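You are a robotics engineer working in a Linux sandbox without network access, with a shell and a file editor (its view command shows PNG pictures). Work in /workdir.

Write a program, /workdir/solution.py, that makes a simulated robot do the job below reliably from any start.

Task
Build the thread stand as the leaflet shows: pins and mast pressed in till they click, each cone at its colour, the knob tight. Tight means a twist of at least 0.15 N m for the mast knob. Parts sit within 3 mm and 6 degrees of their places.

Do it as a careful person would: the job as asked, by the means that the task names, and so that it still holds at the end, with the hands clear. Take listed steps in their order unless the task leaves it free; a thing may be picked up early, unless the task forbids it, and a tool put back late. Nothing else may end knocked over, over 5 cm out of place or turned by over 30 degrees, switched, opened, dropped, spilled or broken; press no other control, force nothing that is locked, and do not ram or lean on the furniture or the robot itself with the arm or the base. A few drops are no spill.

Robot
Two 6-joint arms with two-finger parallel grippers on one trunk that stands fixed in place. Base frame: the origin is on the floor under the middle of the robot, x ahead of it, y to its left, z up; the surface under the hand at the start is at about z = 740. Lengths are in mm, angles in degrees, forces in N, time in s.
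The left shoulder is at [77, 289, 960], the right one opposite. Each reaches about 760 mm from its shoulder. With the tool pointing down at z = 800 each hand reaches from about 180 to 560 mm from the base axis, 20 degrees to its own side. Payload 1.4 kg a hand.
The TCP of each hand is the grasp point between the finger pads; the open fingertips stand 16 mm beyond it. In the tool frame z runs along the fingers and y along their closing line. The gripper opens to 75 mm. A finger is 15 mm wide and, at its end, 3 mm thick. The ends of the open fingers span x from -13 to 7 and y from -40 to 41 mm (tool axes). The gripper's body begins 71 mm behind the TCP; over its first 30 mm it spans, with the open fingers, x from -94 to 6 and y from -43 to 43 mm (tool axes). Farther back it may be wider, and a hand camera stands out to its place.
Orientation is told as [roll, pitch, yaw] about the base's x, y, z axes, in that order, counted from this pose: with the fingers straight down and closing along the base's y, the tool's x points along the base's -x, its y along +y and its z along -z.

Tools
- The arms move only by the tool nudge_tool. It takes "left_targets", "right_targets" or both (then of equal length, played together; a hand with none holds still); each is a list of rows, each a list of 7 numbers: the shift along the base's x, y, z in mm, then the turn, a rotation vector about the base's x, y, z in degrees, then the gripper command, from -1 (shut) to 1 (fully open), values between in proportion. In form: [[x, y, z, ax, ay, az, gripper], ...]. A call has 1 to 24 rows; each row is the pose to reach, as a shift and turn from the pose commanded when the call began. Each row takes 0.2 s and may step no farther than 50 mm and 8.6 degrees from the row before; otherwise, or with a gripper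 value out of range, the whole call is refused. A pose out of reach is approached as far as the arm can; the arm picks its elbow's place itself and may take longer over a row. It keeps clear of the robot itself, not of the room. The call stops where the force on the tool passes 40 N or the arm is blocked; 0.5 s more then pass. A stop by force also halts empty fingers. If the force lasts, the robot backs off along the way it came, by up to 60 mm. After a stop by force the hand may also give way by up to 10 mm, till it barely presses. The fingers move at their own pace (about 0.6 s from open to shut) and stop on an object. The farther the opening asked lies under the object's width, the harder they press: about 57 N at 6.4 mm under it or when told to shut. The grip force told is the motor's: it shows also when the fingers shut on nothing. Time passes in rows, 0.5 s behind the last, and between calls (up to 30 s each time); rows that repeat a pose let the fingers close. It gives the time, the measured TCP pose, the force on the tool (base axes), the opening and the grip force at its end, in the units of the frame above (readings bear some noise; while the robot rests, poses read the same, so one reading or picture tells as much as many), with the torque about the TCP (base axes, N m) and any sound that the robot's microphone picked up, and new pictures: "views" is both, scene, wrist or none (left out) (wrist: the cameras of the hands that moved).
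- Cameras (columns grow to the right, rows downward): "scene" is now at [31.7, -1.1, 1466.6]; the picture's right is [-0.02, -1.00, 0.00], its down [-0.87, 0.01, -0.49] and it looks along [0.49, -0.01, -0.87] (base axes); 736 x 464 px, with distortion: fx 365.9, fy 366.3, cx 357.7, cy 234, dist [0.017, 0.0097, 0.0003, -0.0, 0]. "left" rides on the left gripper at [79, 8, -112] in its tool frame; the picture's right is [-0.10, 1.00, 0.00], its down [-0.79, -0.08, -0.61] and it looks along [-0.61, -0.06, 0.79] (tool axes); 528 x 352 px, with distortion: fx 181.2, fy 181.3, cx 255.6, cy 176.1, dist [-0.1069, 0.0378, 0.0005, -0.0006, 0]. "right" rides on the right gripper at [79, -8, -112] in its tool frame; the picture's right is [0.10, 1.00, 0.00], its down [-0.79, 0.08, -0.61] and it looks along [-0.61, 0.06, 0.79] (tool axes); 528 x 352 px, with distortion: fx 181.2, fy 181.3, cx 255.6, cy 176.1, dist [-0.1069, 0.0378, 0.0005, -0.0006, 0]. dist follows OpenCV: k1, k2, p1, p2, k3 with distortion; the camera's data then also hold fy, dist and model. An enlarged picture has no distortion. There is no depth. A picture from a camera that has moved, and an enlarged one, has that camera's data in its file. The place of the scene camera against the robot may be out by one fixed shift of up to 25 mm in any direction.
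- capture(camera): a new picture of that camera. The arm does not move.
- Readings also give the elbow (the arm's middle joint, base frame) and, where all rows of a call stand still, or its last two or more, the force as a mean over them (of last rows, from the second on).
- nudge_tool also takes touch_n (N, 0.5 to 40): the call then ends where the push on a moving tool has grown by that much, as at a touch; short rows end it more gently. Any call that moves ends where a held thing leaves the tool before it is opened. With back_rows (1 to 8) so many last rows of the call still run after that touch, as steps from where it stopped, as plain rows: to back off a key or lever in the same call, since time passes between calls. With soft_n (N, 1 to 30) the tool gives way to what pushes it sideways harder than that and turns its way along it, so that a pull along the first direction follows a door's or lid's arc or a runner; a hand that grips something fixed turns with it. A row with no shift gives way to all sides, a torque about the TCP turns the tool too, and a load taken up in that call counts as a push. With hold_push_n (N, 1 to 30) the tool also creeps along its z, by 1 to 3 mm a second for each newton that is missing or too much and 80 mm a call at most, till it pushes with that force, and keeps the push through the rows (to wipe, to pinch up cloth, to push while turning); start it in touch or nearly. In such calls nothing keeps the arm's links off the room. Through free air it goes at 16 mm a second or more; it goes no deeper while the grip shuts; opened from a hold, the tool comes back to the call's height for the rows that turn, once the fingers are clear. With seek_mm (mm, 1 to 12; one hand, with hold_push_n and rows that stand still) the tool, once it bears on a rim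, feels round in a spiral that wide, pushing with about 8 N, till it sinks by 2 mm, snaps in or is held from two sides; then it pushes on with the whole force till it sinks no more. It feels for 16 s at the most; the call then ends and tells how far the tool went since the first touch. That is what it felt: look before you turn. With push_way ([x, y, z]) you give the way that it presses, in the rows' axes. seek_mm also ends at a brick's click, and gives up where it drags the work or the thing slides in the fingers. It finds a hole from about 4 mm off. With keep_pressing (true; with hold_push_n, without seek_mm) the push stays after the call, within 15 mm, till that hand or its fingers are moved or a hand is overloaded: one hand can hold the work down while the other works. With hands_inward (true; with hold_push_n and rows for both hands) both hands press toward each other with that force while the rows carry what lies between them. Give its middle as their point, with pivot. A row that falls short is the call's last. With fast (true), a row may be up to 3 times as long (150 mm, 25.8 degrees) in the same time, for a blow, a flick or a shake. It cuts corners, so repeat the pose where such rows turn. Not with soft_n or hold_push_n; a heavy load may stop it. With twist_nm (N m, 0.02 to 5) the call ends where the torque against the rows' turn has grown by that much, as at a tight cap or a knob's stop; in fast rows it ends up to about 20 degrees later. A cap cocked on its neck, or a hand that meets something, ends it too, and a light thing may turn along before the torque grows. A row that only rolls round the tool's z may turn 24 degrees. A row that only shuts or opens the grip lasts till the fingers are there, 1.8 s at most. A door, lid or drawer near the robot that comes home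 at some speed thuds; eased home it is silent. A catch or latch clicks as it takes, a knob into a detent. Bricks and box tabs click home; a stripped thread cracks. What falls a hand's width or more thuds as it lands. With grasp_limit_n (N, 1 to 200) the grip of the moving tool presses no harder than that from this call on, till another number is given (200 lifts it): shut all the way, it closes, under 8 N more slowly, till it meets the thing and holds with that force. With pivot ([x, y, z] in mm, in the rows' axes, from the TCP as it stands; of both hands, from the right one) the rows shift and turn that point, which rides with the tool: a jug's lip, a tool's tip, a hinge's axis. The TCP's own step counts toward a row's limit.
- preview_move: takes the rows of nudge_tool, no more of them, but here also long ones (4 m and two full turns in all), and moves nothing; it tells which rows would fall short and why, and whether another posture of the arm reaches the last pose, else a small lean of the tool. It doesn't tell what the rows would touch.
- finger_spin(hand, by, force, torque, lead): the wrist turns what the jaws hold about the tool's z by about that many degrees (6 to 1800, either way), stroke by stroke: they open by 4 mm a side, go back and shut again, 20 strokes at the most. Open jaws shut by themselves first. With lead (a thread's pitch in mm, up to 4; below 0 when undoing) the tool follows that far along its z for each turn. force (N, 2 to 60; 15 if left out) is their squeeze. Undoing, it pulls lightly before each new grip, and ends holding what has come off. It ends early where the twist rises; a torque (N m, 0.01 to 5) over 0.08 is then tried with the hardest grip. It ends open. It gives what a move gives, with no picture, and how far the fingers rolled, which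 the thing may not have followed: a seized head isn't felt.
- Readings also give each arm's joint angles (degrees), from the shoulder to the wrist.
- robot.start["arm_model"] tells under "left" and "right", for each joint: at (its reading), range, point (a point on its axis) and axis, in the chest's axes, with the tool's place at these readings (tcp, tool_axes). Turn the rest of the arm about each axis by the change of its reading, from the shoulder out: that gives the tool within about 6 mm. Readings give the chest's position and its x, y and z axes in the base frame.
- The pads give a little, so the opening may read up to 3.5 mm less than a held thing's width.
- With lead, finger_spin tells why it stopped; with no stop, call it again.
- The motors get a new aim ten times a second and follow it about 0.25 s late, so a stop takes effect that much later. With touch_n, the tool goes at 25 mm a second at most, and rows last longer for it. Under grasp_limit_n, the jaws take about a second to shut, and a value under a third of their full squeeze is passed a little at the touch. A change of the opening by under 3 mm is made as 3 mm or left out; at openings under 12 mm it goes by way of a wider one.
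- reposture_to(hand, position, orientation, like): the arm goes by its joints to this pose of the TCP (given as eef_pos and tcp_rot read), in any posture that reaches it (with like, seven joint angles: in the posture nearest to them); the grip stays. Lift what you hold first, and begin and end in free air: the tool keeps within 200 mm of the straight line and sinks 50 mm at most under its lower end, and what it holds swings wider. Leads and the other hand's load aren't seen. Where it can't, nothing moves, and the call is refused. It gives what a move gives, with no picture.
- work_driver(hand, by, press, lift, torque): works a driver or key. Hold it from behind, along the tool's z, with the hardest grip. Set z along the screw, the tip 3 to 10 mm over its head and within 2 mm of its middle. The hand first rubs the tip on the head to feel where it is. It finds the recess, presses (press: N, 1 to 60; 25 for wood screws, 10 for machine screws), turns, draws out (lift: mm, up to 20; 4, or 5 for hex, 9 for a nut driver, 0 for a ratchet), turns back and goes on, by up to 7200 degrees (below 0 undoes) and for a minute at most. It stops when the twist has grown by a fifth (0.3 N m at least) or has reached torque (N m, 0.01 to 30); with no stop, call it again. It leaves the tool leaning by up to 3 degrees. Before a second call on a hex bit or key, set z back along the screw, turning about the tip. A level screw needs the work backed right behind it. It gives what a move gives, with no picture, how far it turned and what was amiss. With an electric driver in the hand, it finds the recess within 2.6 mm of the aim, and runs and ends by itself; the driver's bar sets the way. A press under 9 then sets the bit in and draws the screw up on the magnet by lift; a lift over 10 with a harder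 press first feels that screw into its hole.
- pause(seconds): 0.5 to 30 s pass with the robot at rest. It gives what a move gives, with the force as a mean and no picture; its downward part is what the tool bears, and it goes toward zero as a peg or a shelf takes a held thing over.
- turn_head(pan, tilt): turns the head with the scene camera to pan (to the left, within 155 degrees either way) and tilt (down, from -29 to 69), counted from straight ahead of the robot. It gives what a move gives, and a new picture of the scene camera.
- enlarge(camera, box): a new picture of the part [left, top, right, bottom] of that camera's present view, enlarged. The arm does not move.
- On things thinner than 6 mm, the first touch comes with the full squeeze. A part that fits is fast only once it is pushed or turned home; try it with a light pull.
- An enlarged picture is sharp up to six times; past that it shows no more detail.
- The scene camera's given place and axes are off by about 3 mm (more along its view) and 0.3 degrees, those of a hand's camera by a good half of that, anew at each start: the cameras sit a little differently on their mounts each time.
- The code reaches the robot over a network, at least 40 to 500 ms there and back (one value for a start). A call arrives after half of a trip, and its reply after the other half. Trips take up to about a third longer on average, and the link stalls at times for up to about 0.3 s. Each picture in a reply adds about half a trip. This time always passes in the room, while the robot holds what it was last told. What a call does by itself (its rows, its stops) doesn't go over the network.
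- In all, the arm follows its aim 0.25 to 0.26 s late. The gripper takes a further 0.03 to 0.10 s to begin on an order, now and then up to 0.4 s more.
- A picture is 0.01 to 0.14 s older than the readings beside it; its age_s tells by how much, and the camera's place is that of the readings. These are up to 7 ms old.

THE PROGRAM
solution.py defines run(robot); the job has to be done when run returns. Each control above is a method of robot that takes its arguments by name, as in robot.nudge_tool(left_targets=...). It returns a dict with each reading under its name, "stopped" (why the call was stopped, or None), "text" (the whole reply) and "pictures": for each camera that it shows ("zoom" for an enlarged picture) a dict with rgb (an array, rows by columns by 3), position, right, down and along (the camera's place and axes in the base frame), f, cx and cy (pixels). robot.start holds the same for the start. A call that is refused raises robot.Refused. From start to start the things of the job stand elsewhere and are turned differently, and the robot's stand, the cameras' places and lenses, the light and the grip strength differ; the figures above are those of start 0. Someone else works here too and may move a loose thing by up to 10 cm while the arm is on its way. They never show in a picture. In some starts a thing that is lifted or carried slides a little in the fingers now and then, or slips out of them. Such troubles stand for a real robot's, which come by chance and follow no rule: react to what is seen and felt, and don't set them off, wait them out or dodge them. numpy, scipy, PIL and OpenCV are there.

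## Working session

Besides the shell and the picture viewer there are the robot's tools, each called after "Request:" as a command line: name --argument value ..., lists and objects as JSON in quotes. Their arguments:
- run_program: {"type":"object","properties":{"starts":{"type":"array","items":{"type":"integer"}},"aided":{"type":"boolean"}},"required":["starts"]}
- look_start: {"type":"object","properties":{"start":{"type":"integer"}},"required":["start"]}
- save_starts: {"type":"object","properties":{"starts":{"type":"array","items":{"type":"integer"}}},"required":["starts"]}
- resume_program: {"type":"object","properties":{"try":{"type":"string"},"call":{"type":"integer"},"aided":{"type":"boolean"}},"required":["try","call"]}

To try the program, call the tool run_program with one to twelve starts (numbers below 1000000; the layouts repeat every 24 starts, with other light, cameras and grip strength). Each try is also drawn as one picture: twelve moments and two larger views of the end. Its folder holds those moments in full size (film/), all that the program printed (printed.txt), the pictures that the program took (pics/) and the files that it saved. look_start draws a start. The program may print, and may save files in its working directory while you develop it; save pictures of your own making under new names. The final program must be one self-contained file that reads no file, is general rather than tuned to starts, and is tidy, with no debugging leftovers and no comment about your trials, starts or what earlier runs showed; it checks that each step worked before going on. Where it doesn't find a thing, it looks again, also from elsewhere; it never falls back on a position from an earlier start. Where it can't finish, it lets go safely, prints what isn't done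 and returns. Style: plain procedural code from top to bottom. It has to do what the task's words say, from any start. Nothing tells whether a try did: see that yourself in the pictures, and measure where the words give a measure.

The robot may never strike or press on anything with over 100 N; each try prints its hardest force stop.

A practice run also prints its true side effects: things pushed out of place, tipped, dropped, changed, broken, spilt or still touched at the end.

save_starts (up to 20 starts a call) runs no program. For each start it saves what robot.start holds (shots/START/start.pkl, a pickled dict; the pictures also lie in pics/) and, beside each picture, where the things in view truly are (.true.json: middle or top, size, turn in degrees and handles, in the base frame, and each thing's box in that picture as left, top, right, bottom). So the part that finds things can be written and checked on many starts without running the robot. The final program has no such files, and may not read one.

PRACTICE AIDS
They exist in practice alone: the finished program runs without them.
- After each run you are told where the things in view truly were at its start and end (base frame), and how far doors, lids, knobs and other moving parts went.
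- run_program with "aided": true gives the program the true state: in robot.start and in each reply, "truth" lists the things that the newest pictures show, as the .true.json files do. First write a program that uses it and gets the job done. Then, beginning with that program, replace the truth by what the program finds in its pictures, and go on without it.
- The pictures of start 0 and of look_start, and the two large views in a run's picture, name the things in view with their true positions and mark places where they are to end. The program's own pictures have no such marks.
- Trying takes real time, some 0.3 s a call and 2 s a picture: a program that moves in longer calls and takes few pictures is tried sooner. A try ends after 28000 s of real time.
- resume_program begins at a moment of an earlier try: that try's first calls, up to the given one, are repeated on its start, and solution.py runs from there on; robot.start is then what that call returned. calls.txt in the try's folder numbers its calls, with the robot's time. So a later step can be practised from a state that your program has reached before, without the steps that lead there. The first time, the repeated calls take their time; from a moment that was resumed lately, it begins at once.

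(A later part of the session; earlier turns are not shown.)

```bash
cd /workdir/dev; cat src/50_base.py src/60_parts.py
```

```text
# ---------------------------------------------------------------- the base, and the hands' true places

COLOURS = {'yellow': (.85, .68, .12), 'green': (.2, .58, .28), 'red': (.75, .13, .13), 'blue': (.13, .3, .72)}
CREAM = np.array([.88, .84, .68])


def base_edges(colours=None):
    """The edges of the base and of the mat under it, from the top of the mast's hole."""
    edges = [box_edges(-55, 36, -158, 158, 0, 7, -GREY), box_edges(-5.3, 5.3, -7.3, 7.3, 0, 4, GREY),
             box_edges(-244.3, 104, -374, 374, MAT - DECK, 14, (.7, .3, 0))]
    for k, y in enumerate(PIN_HOLES):
        step = unit(CREAM - COLOURS[colours[k]]) * .6 if colours else (0, 0, 0)
        edges += [box_edges(-50.1, -33.1, y - 17, y + 17, .45, 5, step), ring_edge(np.array([0, y, 0]), 4.3, 8, GREY)]
    return np.vstack(edges)


def on_base(x=0., y=0., z=0.):
    return compose(S['base'], (np.array([x, y, z]), EYE3))


def plan_view(view, height, x_range, y_range, scale):
    """The view laid flat on a level: rows run along x, columns along y."""
    x, y = np.meshgrid(np.arange(*x_range, scale), np.arange(*y_range, scale), indexing='ij')
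    pixels = project(view, np.stack([x, y, 0 * x + height], -1)).astype(np.float32)
    return cv2.remap(view['image'], pixels[..., 0], pixels[..., 1], cv2.INTER_LINEAR)


def spot_base(view):
    """The rough pose of the base: a long pale board on a dark ground."""
    flat = plan_view(view, DECK, (150, 850), (-550, 550), 3.) @ GREY.astype(np.float32)
    x, y = np.meshgrid(np.arange(-40, 41) * 3., np.arange(-70, 71) * 3., indexing='ij')
    best = (-1, None)
    for yaw in np.arange(-24, 25, 3):
        u, v, _ = np.moveaxis(np.stack([x, y, 0 * x], -1) @ about_z(yaw), -1, 0)
        pattern = ((u > -58) & (u < 36) & (np.abs(v) < 158)).astype(np.float32)
        for hole in PIN_HOLES:
            pattern[(u > -50) & (u < -33) & (np.abs(v - hole) < 17)] = .5
        mask = ((u > -100) & (u < 80) & (np.abs(v) < 195)).astype(np.float32)
        match = np.nan_to_num(cv2.matchTemplate(flat, pattern, cv2.TM_CCOEFF_NORMED, mask=mask), posinf=0)
        _, score, _, (column, row) = cv2.minMaxLoc(match)
        if score > best[0]:
            best = (score, (np.array([150 + 3. * (row + 40), -550 + 3. * (column + 70), DECK]), about_z(yaw)))
    return best[1] if best[0] > .55 else None


def fit_base(views, spread, reaches, colours=None):
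    """Fits the base's place and turn, and the head camera's height and lean."""
    model, base, error = base_edges(colours), S['base'], S['head_error']
    shown = [model[in_view(view, placed(model, base)[:, :3])] for view in views]

    def outcome(x):
        return (base[0] + [x[0], x[1], 0], about_z(x[2]) @ base[1]), error + [0, 0, x[3], x[4], x[5], 0]

    def scenes(x):
        pose, head = outcome(x)
        return [(view, placed(edges, pose), displaced(camera_pose(view), head)) for view, edges in zip(views, shown)]

    x, _, share, _ = fit_edges(scenes, np.diag(np.square(spread)), reaches)
    S['base'], S['head_error'] = outcome(x)
    for view in views:
        view['pose'] = displaced(camera_pose(view), S['head_error'])
    return share


def colour_at(view, point):
    u, v = np.round(project(view, point)).astype(int)
    return view['image'][max(v - 2, 0):v + 3, max(u - 2, 0):u + 3].reshape(-1, 3).mean(0)


def read_labels(view):
    """The colour of the label before each pin hole."""
    seen = [unit(colour_at(view, on_base(-41.5, y)[0])) for y in PIN_HOLES]
    return max(itertools.permutations(COLOURS),
               key=lambda order: sum(colour @ unit(np.array(COLOURS[name])) for colour, name in zip(seen, order)))


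def find_base():
    for pan, tilt in ((-3, 57), (-3, 48), (15, 57), (-20, 57)):
        S['head'] = S['robot'].turn_head(pan=pan, tilt=tilt)['pictures']['scene']
        S['head_error'] = np.zeros(6)
        view = enlarged('scene')
        S['base'] = spot_base(view)
        if S['base'] is None:
            continue
        fit_base([view], (10, 10, 3, 15, .1, .1), (7, 5, 4, 3, 2, 2))
        near = close_up('scene', [on_base(x, y)[0] for x in (-60, 40) for y in (-160, 160)], 15)
        S['labels'] = read_labels(near)
        if fit_base([near, view], (5, 5, 1, 8, .25, .25), (6, 4, 3, 2, 1.5), S['labels']) > .6:
            S['marks'] = placed(base_edges(S['labels']), S['base'])
            S['fixed'] += [dict(kind='mat', pose=on_base(-70, 0, TABLE - DECK))]
            S['fixed'] += [dict(kind=kind, pose=on_base(-9.5, 0, MAT - DECK)) for kind in ('cleats', 'base')]
            return
    raise Trouble('the base is not to be seen')


def find_mount(hand, views):
    """Finds where a hand's camera truly sits, by the open fingers in one more picture added to the views."""
    arm = S[hand]
    picture = send(hand, [arm['command']], views='wrist')['pictures'][hand]
    arm['told_mount'] = compose(inverse(reading(hand)), camera_pose(picture))
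    gap = np.array([0, opening(hand) / 2, 0])
    edges = np.vstack([line_edge((start + gap) * side, (end + gap) * side, (0, out * side[1], 0), 1.5, GREY)
                       for start, end, out in FINGER_OUTLINE for side in ((1, 1, 1), (1, -1, 1))])
    views.append(close_up(hand, placed(edges, tool(hand))[:, :3], 8))
    shift, _, share, _ = fit_edges(lambda x: [(view, edges, shifted(arm['told_mount'], x)) for view in views],
                                   2.25 * EYE3, (12, 9, 6, 4, 2.5, 1.5))
    note('say', 'mount', hand, arm['told_mount'][0], shift, share)  #DEV
    arm['mount'] = shifted(arm['told_mount'], shift * (share > .5))


def rough_turn(view, edges):
    """The turn of a hand camera that lays the edges best on its picture."""
    soft = cv2.GaussianBlur(view['image'], (0, 0), 2)
    across, down = cv2.Sobel(soft, -1, 1, 0) / 8, cv2.Sobel(soft, -1, 0, 1) / 8
    limit = np.array(soft.shape[1::-1]) - 1
    best = (-np.inf, None)
    for angles in itertools.product(np.arange(-15, 15.1, 1.25), np.arange(-15, 15.1, 1.25), (-6, -3, 0, 3, 6)):
        step = np.r_[0, 0, 0, view['pose'][1] @ angles]
        pixels, normals = edge_normals(view, edges, displaced(view['pose'], step))
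        inside = ((pixels > 0) & (pixels < limit)).all(1)
        u, v = np.round(pixels[inside]).astype(int).T
        slopes = across[v, u] * normals[inside, :1] + down[v, u] * normals[inside, 1:]
        score = np.tanh((slopes * edges[inside, 9:]).sum(1) / .03).sum()
        if score > best[0]:
            best = (score, step)
    return best[1]


def locate(hand, view=None):
    """Corrects a hand's errors by the base and the mat in its camera's picture; returns the view."""
    arm = S[hand]
    view = enlarged(hand) if view is None else view
    if arm['checked_at'] is not None:
        gone = difference(view['read'], arm['checked_at'])
        keep = np.r_[np.ones(15), np.full(6, .9 * np.exp(-length(gone[:3]) / 120 - length(gone[3:]) / 25))]
        arm['errors'] = arm['errors'] * keep
        arm['doubt'] = arm['doubt'] * np.outer(keep, keep) + np.diag((1 - keep ** 2) * ERROR_SPREAD ** 2)
    arm['checked_at'] = view['read']
    view['pose'] = pose = compose(true_of(hand, view['read']), arm['mount'])
    _, slope = jacobian(lambda e: difference(compose(true_of(hand, view['read'], e), arm['mount']), pose),
                        arm['errors'], .01)
    prior = slope @ arm['doubt'] @ slope.T
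    vague = np.sqrt(np.trace(prior[3:, 3:])) > 1.5
    start = rough_turn(view, S['marks'][::2][in_view(view, S['marks'][::2, :3])]) if vague else np.zeros(6)
    view['pose'] = displaced(pose, start)
    edges = S['marks'][visible(view, S['marks'])]
    reaches = (10, 8, 6, 4, 3, 2, 1.5) if vague else np.array([4, 2.5, 1.5]) * max(1, view['f'] / 250)
    x, told, share, count = fit_edges(lambda x: [(view, edges, displaced(pose, x))], prior, reaches, start)
    view['located'] = count >= (120 if vague else 25) and share > (.6 if vague else .45)
    note('locate', hand, view, edges, x, share, count)  #DEV
    if view['located']:
        gain = arm['doubt'] @ slope.T @ np.linalg.inv(prior)
        arm['errors'] = arm['errors'] + gain @ x
        arm['doubt'] = arm['doubt'] - gain @ (prior - np.linalg.inv(np.linalg.inv(prior) + told)) @ gain.T
    view['pose'] = compose(true_of(hand, view['read']), arm['mount'])
    return view


# ---------------------------------------------------------------- finding the parts

# Hue, saturation and brightness, each from .. to, where the mat counts as a grey of .25.
TINTS = {
    'yellow': ((38, 62, .68, 1, .15, 9), (42, 62, .45, 1, .15, 9)), 'green': ((90, 150, .24, 1, .1, 9),),
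    'red': ((-18, 13, .4, 1, .12, 9),), 'blue': ((200, 240, .24, 1, .12, 9),),
    'knob': ((12, 33, .66, 1, .22, 9), (8, 24, .8, 1, .1, 9), (12, 38, .66, 1, .6, 9), (12, 29, .5, 1, .4, 9)),
    'bar': ((138, 195, .11, .5, .1, 9),), 'disc': ((-40, 320, 0, .17, .37, .72),),
    'holder': ((-40, 320, 0, .27, .31, 9),), 'pin': ((-40, 320, 0, .62, .08, .75),),
    'mast': ((-40, 320, 0, .62, .08, .75),), 'rack': ((26, 46, .3, .75, .16, 9),),
    'block': ((26, 46, .3, .75, .16, 9),), 'leaflet': ((-40, 320, 0, .22, .42, 9),),
}

# The ways in which a thing can rest, as turns from upright.
STANDING, HEADSTAND = (0, 0, 0), (180, 0, 0)
RESTS = {
    'pin': (STANDING, (0, 90, 0)), 'disc': (STANDING,), 'holder': (STANDING, (0, 98.2, 0), HEADSTAND),
    'cone': (STANDING, (0, 95.3, 0)), 'mast': (STANDING, (0, 90, 0), (69.28, 69.28, 69.28)), 'bar': (STANDING,),
    'knob': (STANDING, HEADSTAND, (0, 90, 0)), 'rack': (STANDING,), 'block': (STANDING,),
    'leaflet': ((0, 30, 0),),
}
STEEL = ('pin', 'mast')
FIXTURES = ('leaflet', 'rack', 'block')
PEDESTAL, SOCKET = 8., 12.


def tint_of(thing):
    return thing.get('colour', thing['kind'])


def on_mat(points, margin=0.):
    x, y, _ = np.moveaxis((points - S['base'][0]) @ S['base'][1], -1, 0)
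    return (np.abs(x + 70.15) < 174.15 - margin) & (np.abs(y) < 374 - margin)


def ground(points, width=0.):
    """The height of what a thing of that half width would rest on at points: the base, the mat or the table."""
    x, y, _ = np.moveaxis((points - S['base'][0]) @ S['base'][1], -1, 0)
    on_deck = (np.abs(x + 9.5) < 45.5) & (np.abs(y) < 158)
    return np.where(on_deck, DECK, np.where(on_mat(points, -width), MAT, TABLE))


def fixture(kind):
    return next(thing for thing in S['fixed'] if thing['kind'] == kind)


def resting_pose(kind, axes, spot):
    """The pose of a thing with its middle over a spot and its lowest point as high as that."""
    middle = axes[:, 2] * height_of(kind) / 2
    return spot - [middle[0], middle[1], (hull_points(kind) @ axes[2]).min()], axes


def is_upright(thing):
    return thing['pose'][1][2, 2] > .9


def sample(image, view, points):
    pixels = project(view, points).astype(np.float32).reshape(-1, points.shape[-2], 2)
    values = [cv2.remap(image, pixels[k:k + 30000], None, cv2.INTER_LINEAR) for k in range(0, len(pixels), 30000)]
    return np.concatenate(values).reshape(points.shape[:-1] + image.shape[2:])


def balance(view):
    """Takes the mat's colour as this camera's grey."""
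    spots = np.array([on_base(x, y, MAT - DECK)[0] for x in range(-230, 100, 15) for y in range(-360, 361, 15)])
    spots = spots[in_view(view, spots)]
    spots = spots[~hidden(view, spots)]
    if len(spots) > 60:
        S['grey'][view['camera']] = np.median(sample(view['image'], view, spots), 0)


def tint_map(view, tint):
    if 'hsv' not in view:
        view['even'] = (view['image'] * .25 / S['grey'][view['camera']]).astype(np.float32)
        view['hsv'] = cv2.cvtColor(view['even'], cv2.COLOR_RGB2HSV)
        view['hsv'][..., 0] = (view['hsv'][..., 0] + 40) % 360 - 40
    masks = [cv2.inRange(view['hsv'], np.float32(limits[::2]), np.float32(limits[1::2])) for limits in TINTS[tint]]
    return (np.max(masks, 0) > 0).astype(np.float32)


def silhouette(thing, eye, count):
    """Points round a thing as it shows from a place, the way out of it at each, and which lie on a cone's card."""
    points = hull_of(thing)
    sight = unit(middle_of(thing) - eye)
    local = (points - eye) @ swing(-UP, sight)
    flat = -1000 * local[:, :2] / local[:, 2:]
    ring = cv2.convexHull(flat.astype(np.float32), returnPoints=False).ravel()
    ring = np.r_[ring, ring[0]]
    way = np.r_[0, np.cumsum(np.linalg.norm(np.diff(flat[ring], axis=0), axis=1))]
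    at = np.interp((np.arange(count) + .5) / count * way[-1], way, np.arange(len(ring)))
    start, end = points[ring[at.astype(int)]], points[ring[at.astype(int) + 1]]
    rim = start + (at % 1)[:, None] * (end - start)
    out = np.cross(end - start, sight)
    out *= (np.sign(((rim - middle_of(thing)) * out).sum(1)) / np.linalg.norm(out, axis=1))[:, None]
    heights = (rim - thing['pose'][0]) @ thing['pose'][1][:, 2]
    return rim, out, (thing['kind'] == 'cone') & ((heights < 3) | (heights > 76.5))


def likeness(view, tinted, kind, rim, out, card, step):
    """How well each point of a silhouette fits: the thing's tint inside, and something else outside."""
    inner, outer = sample(tinted, view, rim - 1.3 * step * out), sample(tinted, view, rim + step * out)
    change = sample(view['even'], view, rim - step * out) - sample(view['even'], view, rim + step * out)
    edge = np.minimum(np.linalg.norm(change, axis=-1) / .12, 1)
    if kind in STEEL:
        return inner * edge
    return np.where(card, edge * (1 - outer) * inner.mean(-1, keepdims=True) ** .5,
                    inner * (.2 + .5 * edge + .3 * (1 - outer)))


def ends_agree(view, thing):
    """Whether the end that a round thing shows looks as it should: that tells which way it stands."""
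    eye = (view['pose'][0] - thing['pose'][0]) @ thing['pose'][1]
    top, height = eye[2] > 0, height_of(thing['kind'])
    rings = {('cone', True): ((75.5, 14, 1), (86, 3, 0)), ('cone', False): ((0, 18, 0), (0, 7, 0)),
             ('knob', True): ((height, 1, 1),), ('knob', False): ((0, 1, 0), (0, 5.5, 1))}.get((thing['kind'], top))
    if rings is None or abs(unit(eye)[2]) < .25:
        return 1.
    tinted = tint_map(view, tint_of(thing))
    shares = [sample(tinted, view, placed(ring_edge(z * UP, radius, 12), thing['pose'])[:, :3]).mean() for z, radius, _ in rings]
    return float(np.mean([min(1, 1.6 * (share if ring[2] else 1 - share)) for share, ring in zip(shares, rings)]))


def evidence(view, thing):
    """How well a view bears a thing's pose out, from 0 to 1; None where too little of it shows."""
    rim, out, card = silhouette(thing, view['pose'][0], 60)
    keep = in_view(view, rim, 3)
    keep[keep] = ~hidden(view, rim[keep] - 1.5 * out[keep], [thing])
    if keep.sum() < 16:
        return None
    step = max(1.2, 1.3 * length(middle_of(thing) - view['pose'][0]) / view['f'])
    tinted = tint_map(view, tint_of(thing))
    return float(likeness(view, tinted, thing['kind'], rim[keep], out[keep], card[keep], step).mean())


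def fit_thing(thing, views, spread, reach, frame=None):
    """Fits a thing's pose to the first view and, allowing for a small shift of each, to the others.

    The spread is that of its place and turn, in the room's axes or in a frame; reach is that of the search in mm.
    Returns the pose and the share of its outline that lies on edges.
    """
    kind, pose = thing['kind'], thing['pose']
    (middle, axes), axis = frame or (middle_of(thing), EYE3), pose[1][:, 2]
    scale = min(length(middle - view['pose'][0]) / view['f'] for view in views)

    def outcome(x):
        angles = axes @ x[3:6]
        turned = turn(angles - (angles @ axis) * axis * is_round(kind))
        return middle + axes @ x[:3] + turned @ (pose[0] - middle), turned @ pose[1]

    def scenes(x):
        shifts = np.r_[0, 0, 0, x[6:]].reshape(-1, 3)
        return [(view, placed(edges, outcome(x)), shifted(view['pose'], shift))
                for view, edges, shift in zip(views, models, shifts)]

    prior = np.diag(np.r_[spread, [1.] * (3 * len(views) - 3)] ** 2)
    x, share = None, 0.
    for reaches in (np.geomspace(max(reach / scale, 2.5), 2.5, 5), (2.5, 1.5)):
        now = thing if x is None else dict(thing, pose=outcome(x))
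        models = [outline(now, view['pose'][0], max(1.5, 2 * scale, size_of(kind) / 20)) for view in views]
        models = [edges[visible(view, placed(edges, now['pose']), [thing])] for view, edges in zip(views, models)]
        x, _, share, _ = fit_edges(scenes, prior, reaches, x)
    return outcome(x), share


def resting_spread(thing, shift):
    turns = not (is_round(thing['kind']) and abs(thing['pose'][1][2, 2]) > .9)
    return np.array([shift, shift, .2, .3, .3, 60 * shift / size_of(thing['kind']) if turns else .1])


def unexplained(view, thing):
    """Marks the pixels that show neither the leaflet nor one of the other parts."""
    mask = np.ones(view['rgb'].shape[:2], np.float32)
    for known in standing_things([thing]):
        if known['kind'] in (*HOLDS, 'leaflet') and in_view(view, hull_of(known), -200).all():
            cv2.fillConvexPoly(mask, cv2.convexHull(project(view, hull_of(known)).round().astype(np.int32)), 0)
    return mask


def resting_axes(kind, rest):
    if kind == 'leaflet':
        yaws = np.arange(-24, 25, 2.)
    elif kind in FIXTURES or (kind != 'bar' and rest in (STANDING, HEADSTAND)):
        yaws = [0.]
    else:
        yaws = np.arange(0, 180 if kind == 'bar' else 360, min(250 / size_of(kind), 15))
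    return [S['base'][1] @ about_z(yaw) @ turn(rest) for yaw in yaws]


def sockets(kind):
    """Where the foot of a pin or of the mast can be while it stands: in its holder or in the base."""
    stand = fixture('rack' if kind == 'pin' else 'block')['pose']
    spots = [on_base(0, y, z)[0] for y in (PIN_HOLES if kind == 'pin' else (0,)) for z in (-SOCKET, 5 - SOCKET)]
    if stand is not None:
        spots += [stand[0] + y * stand[1][:, 1] for y in (np.arange(-75, 76) if kind == 'pin' else (0,))]
    return np.array(spots)


def candidates(view, thing, rests, lift):
    """The likeliest poses of a thing in a view, best first and well apart."""
    kind, eye = thing['kind'], view['pose'][0]
    pace = 7. if kind == 'leaflet' else 2.5
    free = unexplained(view, thing)
    tinted = tint_map(view, tint_of(thing)) * free
    blur = 1.2 * pace * view['f'] / length(S['base'][0] - eye)
    near = cv2.GaussianBlur(tinted, (0, 0), blur) + .2 * cv2.GaussianBlur(1 - free, (0, 0), blur)
    if kind in STEEL:
        detail = np.abs(view['even'] - cv2.GaussianBlur(view['even'], (0, 0), blur)).sum(2)
        near *= cv2.GaussianBlur(detail, (0, 0), blur) > .03
    x, y = np.meshgrid(np.arange(-340, 300, pace), np.arange(-560, 560, pace))
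    grid = np.stack([x.ravel(), y.ravel(), 0 * x.ravel()], 1) @ S['base'][1].T + S['base'][0]
    grid[:, 2] = TABLE if kind == 'leaflet' else ground(grid, .8 * SHAPES[kind][0][3]) + lift * on_mat(grid)
    found = []
    for rest in rests:
        spots = grid[grid[:, 2] == MAT] if kind in ('rack', 'block') else grid
        if kind in STEEL and rest == STANDING:
            spots = sockets(kind)
        else:
            middle = middle_of(dict(kind=kind, pose=resting_pose(kind, turn(rest), np.zeros(3))))
            spots = spots[sample(near, view, (spots + middle)[:, None])[:, 0] > .25]
        spots = spots[in_view(view, spots + [0, 0, 10])]
        cells = spots[:, 0] // 110 * 100 + spots[:, 1] // 110
        for cell in np.unique(cells):
            here = spots[cells == cell]
            for axes in resting_axes(kind, rest):
                rim, out, card = silhouette(dict(kind=kind, pose=resting_pose(kind, axes, here.mean(0))), eye, 36)
                rims = rim + (here - here.mean(0))[:, None]
                shown = sample(free, view, rims - pace * out)
                scores = (likeness(view, tinted, kind, rims, out, card, .8 * pace) * shown).sum(1) / (.7 * shown + .3).sum(1)
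                for _ in range(3 if kind == 'pin' else 1):
                    best = scores.argmax()
                    found.append((scores[best], rest, resting_pose(kind, axes, here[best])))
                    scores[np.linalg.norm(here - here[best], axis=1) < 20] = 0
    chosen = []
    for score, rest, pose in sorted(found, key=lambda entry: -entry[0]):
        if score > .3 and not any(rest == r and length(pose[0] - p[0]) < 15 for r, p in chosen):
            chosen.append((rest, pose))
    return [pose for _, pose in chosen[:6]]


def search(view, thing, rests=None, lift=0.):
    """Looks for a thing all over a view; returns how sure the find is, from 0 to about 1."""
    best = (0., None)
    for pose in candidates(view, thing, rests or RESTS[thing['kind']], lift):
        thing['pose'] = pose
        play = 8. if thing['kind'] == 'leaflet' else .6 if thing['kind'] in STEEL and is_upright(thing) else 3.
        thing['pose'], share = fit_thing(thing, [view], resting_spread(thing, play), 1.4 * play + 1)
        score = (evidence(view, thing) or 0) + .4 * (share - .8) - .4 * (1 - ends_agree(view, thing))
        note('candidate', thing, score, share)  #DEV
        if score > max(best[0], .5):
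            best = (score, thing['pose'])
    thing['pose'] = best[1]
    return best[0]
```

```bash
cd /workdir/dev; cat src/70_plan.py src/80_handling.py
```

```text
# ---------------------------------------------------------------- planning

# Points of the pads (x and z in the tool's axes), from their middle to the corners of their tip.
PADS = ((-2.5, 2), (-2.5, 7), (-2.5, 11), (1.5, 12.7), (-6, 12.7))

# Where a thing may be taken: how far along its y, how high, from which side, and what that costs.
HOLDS = {
    'pin': ((0, 60, 0, 0), (0, 48, 0, .5), (0, 70, 0, .5)),
    'disc': ((0, 2.4, 0, 0),),
    'holder': ((0, 14, 0, 0), (0, 21, 0, 1)),
    'cone': ((0, 50, 0, 0), (0, 38, 0, 1), (0, 64, 0, .5)),
    'mast': tuple((0, z, yaw, cost) for z, cost in ((110, 0), (80, .5), (138, .5)) for yaw in (0, 90)),
    'bar': tuple((y, 4, 90, abs(y) / 40) for y in (-120, -90, -60, -30, 0)),
    'knob': ((0, 11.5, 0, 0),),
}
PAD_COSTS = {'disc': (0, 0, 0, 1.5, 1.5), 'holder': (0, 0, .7, 3, 3), 'bar': (0, 0, 1, 4, 4), 'knob': (0, 0, .5, 2, 2)}
LOW_THINGS = ('mat', 'cleats', 'base', 'disc')
SPARE = 7.
CORNERWISE = 24.
HOP = 6.
PIN_TOP = DECK - SOCKET + 82


@functools.cache
def grasps(kind):
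    """All ways to hold a thing: the tool's poses in the thing's axes, the widths and the costs.

    A holder that lies may also be taken by its ends.
    """
    poses, widths, costs = [], [], []
    form, low, high, a, b = SHAPES[kind][kind in ('holder', 'knob')]
    tilts = np.arange(-60, 61, 5.) if kind in ('disc', 'bar') else np.r_[np.arange(-60, 60, 7.5), np.arange(60, 151, 15.)]
    skews = (0, -CORNERWISE, CORNERWISE) if kind == 'bar' else (0,)
    for (y, z, yaw, cost), tilt, skew in itertools.product(HOLDS[kind], tilts, skews):
        for (x, depth), extra in zip(PADS, PAD_COSTS.get(kind, (0, .7, 2, 5, 5))):
            axes = turn([0, skew, 0]) @ leaning(yaw, tilt)
            poses.append(([0, y, z] - axes @ [x, 0, depth], axes))
            widths.append(2 * (np.interp(z - 8, (low, high), (a, b)) if form == 'round' else a if yaw else b))
            costs.append(cost + extra + 8 * bool(skew))
    for side, (x, depth) in itertools.product((-90, 90), PADS[:3]) if kind == 'holder' else ():
        axes = turn([side, 0, 0])
        poses.append((height_of(kind) / 2 * UP - axes @ [x, 0, depth], axes))
        widths.append(height_of(kind))
        costs.append(2 + depth / 10)
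    return stacked(poses), np.array(widths), np.array(costs)


def twins(kind, pose):
    """The poses that look like a pose."""
    turns = np.array([about_z(yaw) for yaw in range(0, 360, 15 if is_round(kind) else 180)])
    return compose(pose, (np.zeros((len(turns), 3)), turns))


def way_out(thing, pose):
    """How far a thing has to be lifted from a pose till it is free."""
    holes = np.array([on_base(0, y)[0] for y in PIN_HOLES])
    if thing['kind'] in STEEL and pose[1][2, 2] > .9:
        return SOCKET if ground(pose[0]) == DECK else 23.
    if np.linalg.norm((holes - pose[0])[:, :2], axis=1).min() < 8:
        return PIN_TOP - pose[0][2]
    return max(0., on_base(0, 0, height_of('mast') - SOCKET)[0][2] - pose[0][2]) if pose[0][2] > PIN_TOP else 0.


def grasp_costs(hand, thing, pose, drop=0.):
    """What each grasp costs with the thing at a pose, and the tool's pose for it."""
    poses, widths, _ = grasps(thing['kind'])
    places, axes = twins(thing['kind'], pose)
    tools = compose((places[:, None], axes[:, None]), poses)
    costs = np.full(tools[0].shape[:2], np.inf)
    margin = reach_margin(hand, tools)
    able = (margin > 0) & (tools[1][..., 2, 2] < -.2) & (np.abs(tools[1][..., 2, 1]) < .55)
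    able &= compose(tools, ((-2, 0, 15), EYE3))[0][..., 2] + drop > ground(pose[0], 20) - 12 * (ground(pose[0]) < DECK)
    chosen = tools[0][able], tools[1][able]
    if able.any():
        margin = np.minimum(margin[able], reach_margin(hand, raised(chosen, way_out(thing, pose) + 15)))
        points, radii = arm_points(hand, chosen, np.broadcast_to(widths + 2 * SPARE, able.shape)[able])
        points[..., 2] += drop
        others = standing_things([thing])
        wary = radii + np.minimum(np.linalg.norm(points[0] - points[0, 0], axis=1) / 15, 6) * (radii > 0)
        floor = np.minimum((points[..., 2] - wary).min(1) - TABLE, 10)
        floor = np.minimum(floor, gaps(points, wary, [t for t in others if t['kind'] in LOW_THINGS], 10.))
        able[able] = keep = (floor > -.3) & (margin > 0)
        points, floor, margin = points[keep], floor[keep], margin[keep]
    if able.any():
        gap = gaps(points, radii, [t for t in others if t['kind'] not in LOW_THINGS], 25.)
        own = gaps(points, radii, [dict(thing, pose=raised(pose, drop))], 4.)
        angles = joints_for(hand, (tools[0][able], tools[1][able]))[0]
        steep = np.degrees(np.arccos(-tools[1][able][:, 2, 2]))
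        cost = 5 * np.exp(-margin / 10) + 3 * np.exp(-floor / 1.5) + 12 * np.exp(-gap / 4) + 2 * np.exp(-gap / 12)
        cost += ((angles[:, 4] - 90) / 50) ** 2 + (angles[:, 5] / 100) ** 2 + ((steep - 25) / 35) ** 2
        cost += (np.maximum(angles[:, 0], 0) / 62) ** 4
        costs[able] = np.where((gap > 0) & (own > 2), cost, np.inf)
    best, each = costs.argmin(0), np.arange(len(widths))
    return costs[best, each], (tools[0][best, each], tools[1][best, each])


def free_places(thing, lying):
    """Places where a thing can be put down, to be taken anew or by the other hand."""
    kind, others = thing['kind'], standing_things([thing])
    if kind in STEEL and not lying:
        holes = [on_base(0, y, 4 - SOCKET) for y in PIN_HOLES * (kind == 'pin')]
        return [hole for hole in holes if not any(length(hole[0] - t['pose'][0]) < 15 for t in others)]
    spots = np.array([on_base(x, y, MAT - DECK)[0] for x in range(-220, 1, 12) for y in range(-216, 217, 12)])
    far = np.max([np.linalg.norm((spots - shoulder(hand))[:, :2], axis=1) for hand in HANDS], 0)
    places = []
    for yaw in range(0, 360, 30) if lying else (0,):
        axes = S['base'][1] @ about_z(yaw) @ turn(RESTS[kind][lying])
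        hulls = hull_of(dict(kind=kind, pose=resting_pose(kind, axes, np.zeros(3)))) + spots[:, None]
        room = gaps(hulls, np.zeros(hulls.shape[1]), [t for t in others if t['kind'] != 'mat'], 45.)
        worth = np.where((room > 12) & on_mat(hulls, 25 if lying else 8).all(1), room - far / 10, -np.inf)
        for _ in range(2 if lying else 4):
            if np.isfinite(worth.max()):
                best = spots[worth.argmax()]
                places.append(resting_pose(kind, axes, best))
                worth[np.linalg.norm(spots - best, axis=1) < 90] = -np.inf
    return places


def plan(thing, goal, limit=np.inf):
    """The first move of the cheapest way to bring a thing to its goal, if that costs less than the limit."""
    kind = thing['kind']
    _, widths, extras = grasps(kind)
    places = [thing['pose'], goal]
    tables = [[grasp_costs(hand, thing, thing['pose']) for hand in HANDS],
              [grasp_costs(hand, thing, goal, {'disc': 8., 'holder': 4.}.get(kind, 0.)) for hand in HANDS]]
    best = None
    for stage in range(2 + (kind not in ('disc', 'bar'))):
        least = sum(min(costs.min() for costs, _ in table) for table in tables[:2])
        if least + (HOP, 2 * HOP + 3, 2 * HOP + 6)[stage] >= limit:
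            break
        for place in free_places(thing, stage == 2) if stage else ():
            places.append(place)
            tables.append([grasp_costs(hand, thing, place) for hand in HANDS])
        costs = np.array([[costs + extras / 2 for costs, _ in table] for table in tables])
        moves = costs[:, None] + costs + HOP
        rest = np.where(np.arange(len(places)) == 1, 0, np.inf)
        for _ in range(3):
            rest = np.minimum(rest, (moves.min((2, 3)) + rest).min(1))
        totals = moves[0] + rest[:, None, None]
        to, side, k = np.unravel_index(totals.argmin(), totals.shape)
        if totals.min() < limit:
            limit = totals.min()
            take, give = ((tables[at][side][1][0][k], tables[at][side][1][1][k]) for at in (0, to))
            best = dict(cost=limit, thing=thing, hand=HANDS[side], width=widths[k], take=take, give=give,
                        place=places[to], last=to == 1, **{'from': thing['pose']})
    return best


# ---------------------------------------------------------------- taking and putting

SQUEEZE = {'pin': 200, 'mast': 200, 'bar': 30, 'disc': 8, 'holder': 15, 'cone': 15, 'knob': 20}
AIM = {'pin': .9, 'mast': .7, 'bar': .8, 'knob': .6}
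STIFFNESS = np.array([300., 430., 260., 20., 20., 20.])  # of the joints, in N m a radian


def within_reach(hand, pose, pull=0.):
    """The pose drawn toward the shoulder by pull; to be in reach it is drawn further or tilted outward."""
    inward = unit((shoulder(hand) - pose[0]) * [1, 1, 0])
    pulls, tilts = (grid.ravel() for grid in np.meshgrid(np.arange(0, 200, 2.), np.arange(21)))
    turns = np.array([turn(2 * k * np.cross(UP, inward)) for k in range(21)])
    poses = pose[0] + (pull + pulls[:, None]) * inward, turns[tilts] @ pose[1]
    best = np.argmin(pulls + 4 * tilts - 100 * np.minimum(reach_margin(hand, poses), 0))
    return poses[0][best], poses[1][best]


def route(hand, corners):
    """Poses from corner to corner, along straight lines of the joints."""
    path = corners[:1]
    for start, end in zip(corners, corners[1:]):
        a, b, step = joints_for(hand, start)[0], joints_for(hand, end)[0], difference(end, start)
        count = 1 + int(max(length(step[:3]) / 32, length(step[3:]) / 6, np.abs(b - a).max() / 9))
        path += [true_of(hand, forward(hand, a + (b - a) * (k + 1) / count)) for k in range(count)]
    return path


def travel(hand, goal):
    """Goes to a pose in free air by the lowest way that keeps the arm and its load clear of things."""
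    start, held, best = tool(hand), S[hand]['holds'], (-np.inf, None)
    for level, pull in ((885, 0), (930, 0), (930, 60), (970, 0), (970, 70), (1020, 0), (1020, 90), (1070, 40),
                        (1070, 140), (1120, 80)):
        vias = [within_reach(hand, raised(end, level - end[0][2]), pull) for end in (start, goal) if level > end[0][2]]
        path = route(hand, [start, *vias, goal])
        poses = stacked(path)
        points, radii = arm_points(hand, poses, max(opening(hand), 37.5 * (S[hand]['grip'] + 1)))
        if held is not None:
            load = hull_of(dict(held, pose=held['in_hand'])) @ np.swapaxes(poses[1], 1, 2) + poses[0][:, None]
            points, radii = np.concatenate([points, load], 1), np.r_[radii, np.zeros(load.shape[1])]
        gap = np.minimum(gaps(points, radii, standing_things(), 30.), (points[..., 2] - radii).min(1) - TABLE)
        needed = [gap[k] - 2 + .2 * np.linalg.norm(poses[0] - poses[0][k], axis=1) for k in (0, -1)]
        slack = (gap - np.minimum(np.minimum(*needed), 25)).min()
        if slack > best[0] + 1:
            best = (slack, path[1:])
        if slack >= 0:
            break
    note('travel', hand, level, pull, best[0], len(best[1]))  #DEV
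    stopped = move(hand, *best[1], rest=2)
    if stopped:
        raise Trouble(f'the {hand} hand was stopped on its way: {stopped}')
    anchor(hand)


def park(hand):
    """Takes a hand to its side, out of the head camera's sight and of the other hand's way."""
    pose = np.array([215., -515. * side_of(hand), 1005.]), leaning(-50 * side_of(hand), 0)
    if length(tool(hand)[0] - pose[0]) > 40:
        travel(hand, pose)


def calibrate(hand):
    """Looks at the base in three postures, to learn the errors of an arm's readings."""
    fingers = []
    for x, y, z, yaw, tilt in ((-170, -50, 200, 0, 15), (-130, 10, 140, -25, 30), (-120, -110, 130, 25, 35)):
        place = on_base(x, y * side_of(hand), z)[0]
        travel(hand, within_reach(hand, (place, leaning(heading(place - shoulder(hand)) + yaw * side_of(hand), tilt))))
        find_mount(hand, fingers)
        view = locate(hand)
        if hand not in S['grey'] and view['located']:
            balance(view)
    if hand not in S['grey']:
        raise Trouble(f'the {hand} camera does not find the base')
    park(hand)


def lower(hand, goal, point=(0, 0, 0), touch=9.):
    """Takes a point of the tool gently down as for a pose; returns how much is left, and whether it touched."""
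    goal = shifted(tool(hand), miss_of(hand, goal, point))
    for _ in range(4):
        before = tool(hand)[0][2]
        stopped = move(hand, goal, shift=5., touch_n=touch)
        left = -miss_of(hand, goal, point)[2]
        if not stopped or left < 1.5 or before - tool(hand)[0][2] < 1.5:
            break
    return left, bool(stopped)


def holds_something(hand):
    thing = S[hand]['holds']
    return thing is not None and thing['width'] - 6 < opening(hand) < thing['width'] + 5


def check_hold(hand):
    if not holds_something(hand):
        raise Trouble(f'the {S[hand]["holds"]["kind"]} is not between the fingers')


def measure_held(hand):
    """Finds how a thing lies in the fingers now."""
    check_hold(hand)
    thing = S[hand]['holds']
    thing['pose'] = held_pose(hand)
    hull = hull_of(thing)
    view = close_up(hand, hull[np.linalg.norm(hull - thing['pose'][0], axis=1) < 95], 12)
    pose, share = fit_thing(thing, [view], (2, 1, 2, .7, 4, .7), 4., tool(hand))
    note('held', hand, thing, view, pose, share)  #DEV
    if share > .4:
        thing['in_hand'] = compose(inverse(tool(hand)), pose)


def height_over(thing, pose):
    """How far the tool has to rise from a grasp till its fingers are well above the thing."""
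    lowest = (np.vstack(finger_points(0)) @ pose[1][2]).min() + pose[0][2]
    return max(hull_of(thing)[:, 2].max() - lowest + 10, 28.)


def sight(hand, thing):
    """Makes a thing's pose exact in a close-up of a hand's camera."""
    locate(hand)
    view = close_up(hand, hull_of(thing), 14)
    lean = 2. if thing['kind'] in STEEL or not is_upright(thing) else .5
    pose, share = fit_thing(thing, [view, thing['view']], (3, 3, 1.5, lean, lean, 3), 4.)
    note('take', hand, thing, view, pose, share, 0)  #DEV
    if share < .4:
        raise Trouble(f'the {thing["kind"]} is not where it was')
    thing['pose'] = pose


def take(step):
    """Takes a thing as planned and lifts it free."""
    hand, thing = step['hand'], step['thing']
    kind, planned = thing['kind'], compose(inverse(step['take']), thing['pose'])
    rise = height_over(thing, step['take'])
    S[hand]['grip'] = grip_for(step['width'] + 2 * SPARE)
    travel(hand, within_reach(hand, raised(step['take'], rise)))
    sight(hand, thing)
    grasp = compose(thing['pose'], inverse(planned))
    settle(hand, within_reach(hand, raised(grasp, rise - 5)), 2.)
    left, touched = lower(hand, grasp)
    if left > 5:
        raise Trouble(f'the fingers met something above the {kind}')
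    settle(hand, raised(grasp, left + 1.5) if touched else grasp, 1.2)
    set_opening(hand, 0, grasp_limit_n=SQUEEZE[kind])
    slip = difference(compose(inverse(tool(hand)), thing['pose']), planned) * [1, 0, 1, 0, 1, 0]
    thing.update(in_hand=displaced(planned, slip), width=step['width'])
    S[hand]['holds'] = thing
    note('state', hand, 'shut', grasp)  #DEV
    check_hold(hand)
    stopped = move(hand, raised(tool(hand), way_out(thing, thing['pose']) + 4), shift=8., rest=0)
    if stopped or move(hand, within_reach(hand, raised(tool(hand), 22)), shift=15., rest=0):
        raise Trouble(f'the {kind} did not come up with the fingers')


def release(hand):
    """Opens the fingers and takes them up."""
    thing = S[hand]['holds']
    set_opening(hand, min(opening(hand), thing['width'] + 5) + 2 * SPARE - 1, grasp_limit_n=200)
    S[hand]['holds'] = None
    now = tool(hand)
    rise = height_over(thing, now) + (0 if thing['kind'] in STEEL else way_out(thing, thing['pose']) / 2)
    move(hand, *[within_reach(hand, raised(now, share * rise)) for share in (.3, .6, 1)], shift=16., rest=0)


def press(hand, seat):
    """Pushes a held pin or mast down from its seat's pose, harder and harder, till it clicks.

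    The soft joints give way to the push, so each is commanded further by as much as it will give.
    """
    angles = joints_for(hand, seat)[0]
    give = np.degrees(np.degrees(-joint_slopes(hand, angles, S[hand]['holds']['in_hand'][0])[2]) / 1000 / STIFFNESS)
    for force in range(2, 60, 6):
        stopped = 'snap' in S['heard'] or drive(hand, [angles + force * give], rest=2)['stopped']
        note('press', hand, force, seat, give)  #DEV
        if stopped:
            break
    drive(hand, [angles + 3 * give], rest=2)
    note('press', hand, 'eased', seat, give)  #DEV
    return 'snap' in S['heard']


def feel_in(hand, goal):
    """Feels round for the hole under the held thing; returns how far above a pose the hand ended."""
    way = reading(hand)[1] @ tool(hand)[1].T @ -UP
    send(hand, [S[hand]['command']] * 3, hold_push_n=8, seek_mm=4, push_way=[float(v) for v in way])
    note('state', hand, 'sought', goal)  #DEV
    return -miss_of(hand, goal, S[hand]['holds']['in_hand'][0])[2]


def dip(hand, mouth):
    """Lines the held thing up over its hole or pin and dips it in; returns whether it went in.

    The shoulder dips it alone, as the other joints would stick and jerk.
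    """
    kind, foot = S[hand]['holds']['kind'], S[hand]['holds']['in_hand'][0]
    way = joint_slopes(hand, read_angles(hand), foot)[:, 1]
    along = way / way[2]
    settle(hand, shifted(mouth, 3.5 * along), AIM.get(kind, 1.3), foot, along)
    command, depth = joints(hand, S[hand]['command'])[0], 4.5 - miss_of(hand, mouth, foot)[2]
    ahead = command[1] - read_angles(hand)[1]
    steps = np.linspace(.4, 1, 3) * (JOINT_PLAY[1] - ahead - depth / way[2])
    drive(hand, [command + [0, step, 0, 0, 0, 0] for step in steps], touch_n=6.)
    miss = miss_of(hand, mouth, foot)
    note('say', 'dip', miss, S['reading'][hand + '_force'])  #DEV
    return miss[2] > 1.4 and (kind != 'knob' or length(miss[:2]) < 1.8)


def set_down(hand, goal, entry, last):
    """Lowers the held thing, over its pin or into its hole if it has one; returns whether it got there."""
    kind, foot = S[hand]['holds']['kind'], S[hand]['holds']['in_hand'][0]
    S['heard'] = ''
    if not entry:
        settle(hand, raised(goal, 5), 1.5, foot)
    elif not dip(hand, raised(goal, entry)) and (kind not in STEEL or feel_in(hand, goal) > entry - 4):
        return False
    if kind in STEEL and entry:
        left, _ = lower(hand, raised(goal, 2), foot, 6.)
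        note('state', hand, 'entered', goal)  #DEV
        return (left < 6 or feel_in(hand, goal) < 8) and (not last or press(hand, goal))
    if kind in ('bar', 'knob') and last:
        left, _ = lower(hand, raised(goal, -1), foot, 6.)
        note('state', hand, 'lowered', goal)  #DEV
        return left < 2.3 or (kind == 'bar' and feel_in(hand, goal) < 1)
    lowest = (np.vstack(finger_points(opening(hand))) @ goal[1][2]).min() + goal[0][2]
    floor = compose(goal, (foot, EYE3))[0][2] if last and kind in ('disc', 'holder') else -np.inf
    left, _ = lower(hand, raised(goal, max(0., floor + 1.5 - lowest)), foot)
    note('state', hand, 'lowered', goal)  #DEV
    return left < 8


def put(step):
    """Brings the held thing to its place and lets it go."""
    hand, thing = step['hand'], step['thing']
    target = compose(compose(step['give'], inverse(step['take'])), step['from'])
    entry = way_out(thing, step['place'])

    def aim(height):
        return raised(compose(target, inverse(thing['in_hand'])), height)

    travel(hand, within_reach(hand, aim(entry + 22)))
    locate(hand)
    measure_held(hand)
    for _ in range(8 if thing['kind'] == 'knob' else 4):
        if move(hand, aim(entry + 7), shift=8., rest=2):
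            raise Trouble(f'the {thing["kind"]} met something or slipped')
        locate(hand)
        measure_held(hand)
        if set_down(hand, aim(0), entry, step['last']):
            check_hold(hand)
            note('look', hand, thing)  #DEV
            thing.update(pose=target, fast='snap' in S['heard'])
            release(hand)
            return
        move(hand, raised(tool(hand), aim(entry + 10)[0][2] - tool(hand)[0][2]), shift=8.)
    raise Trouble(f'the {thing["kind"]} does not go into its place')
```

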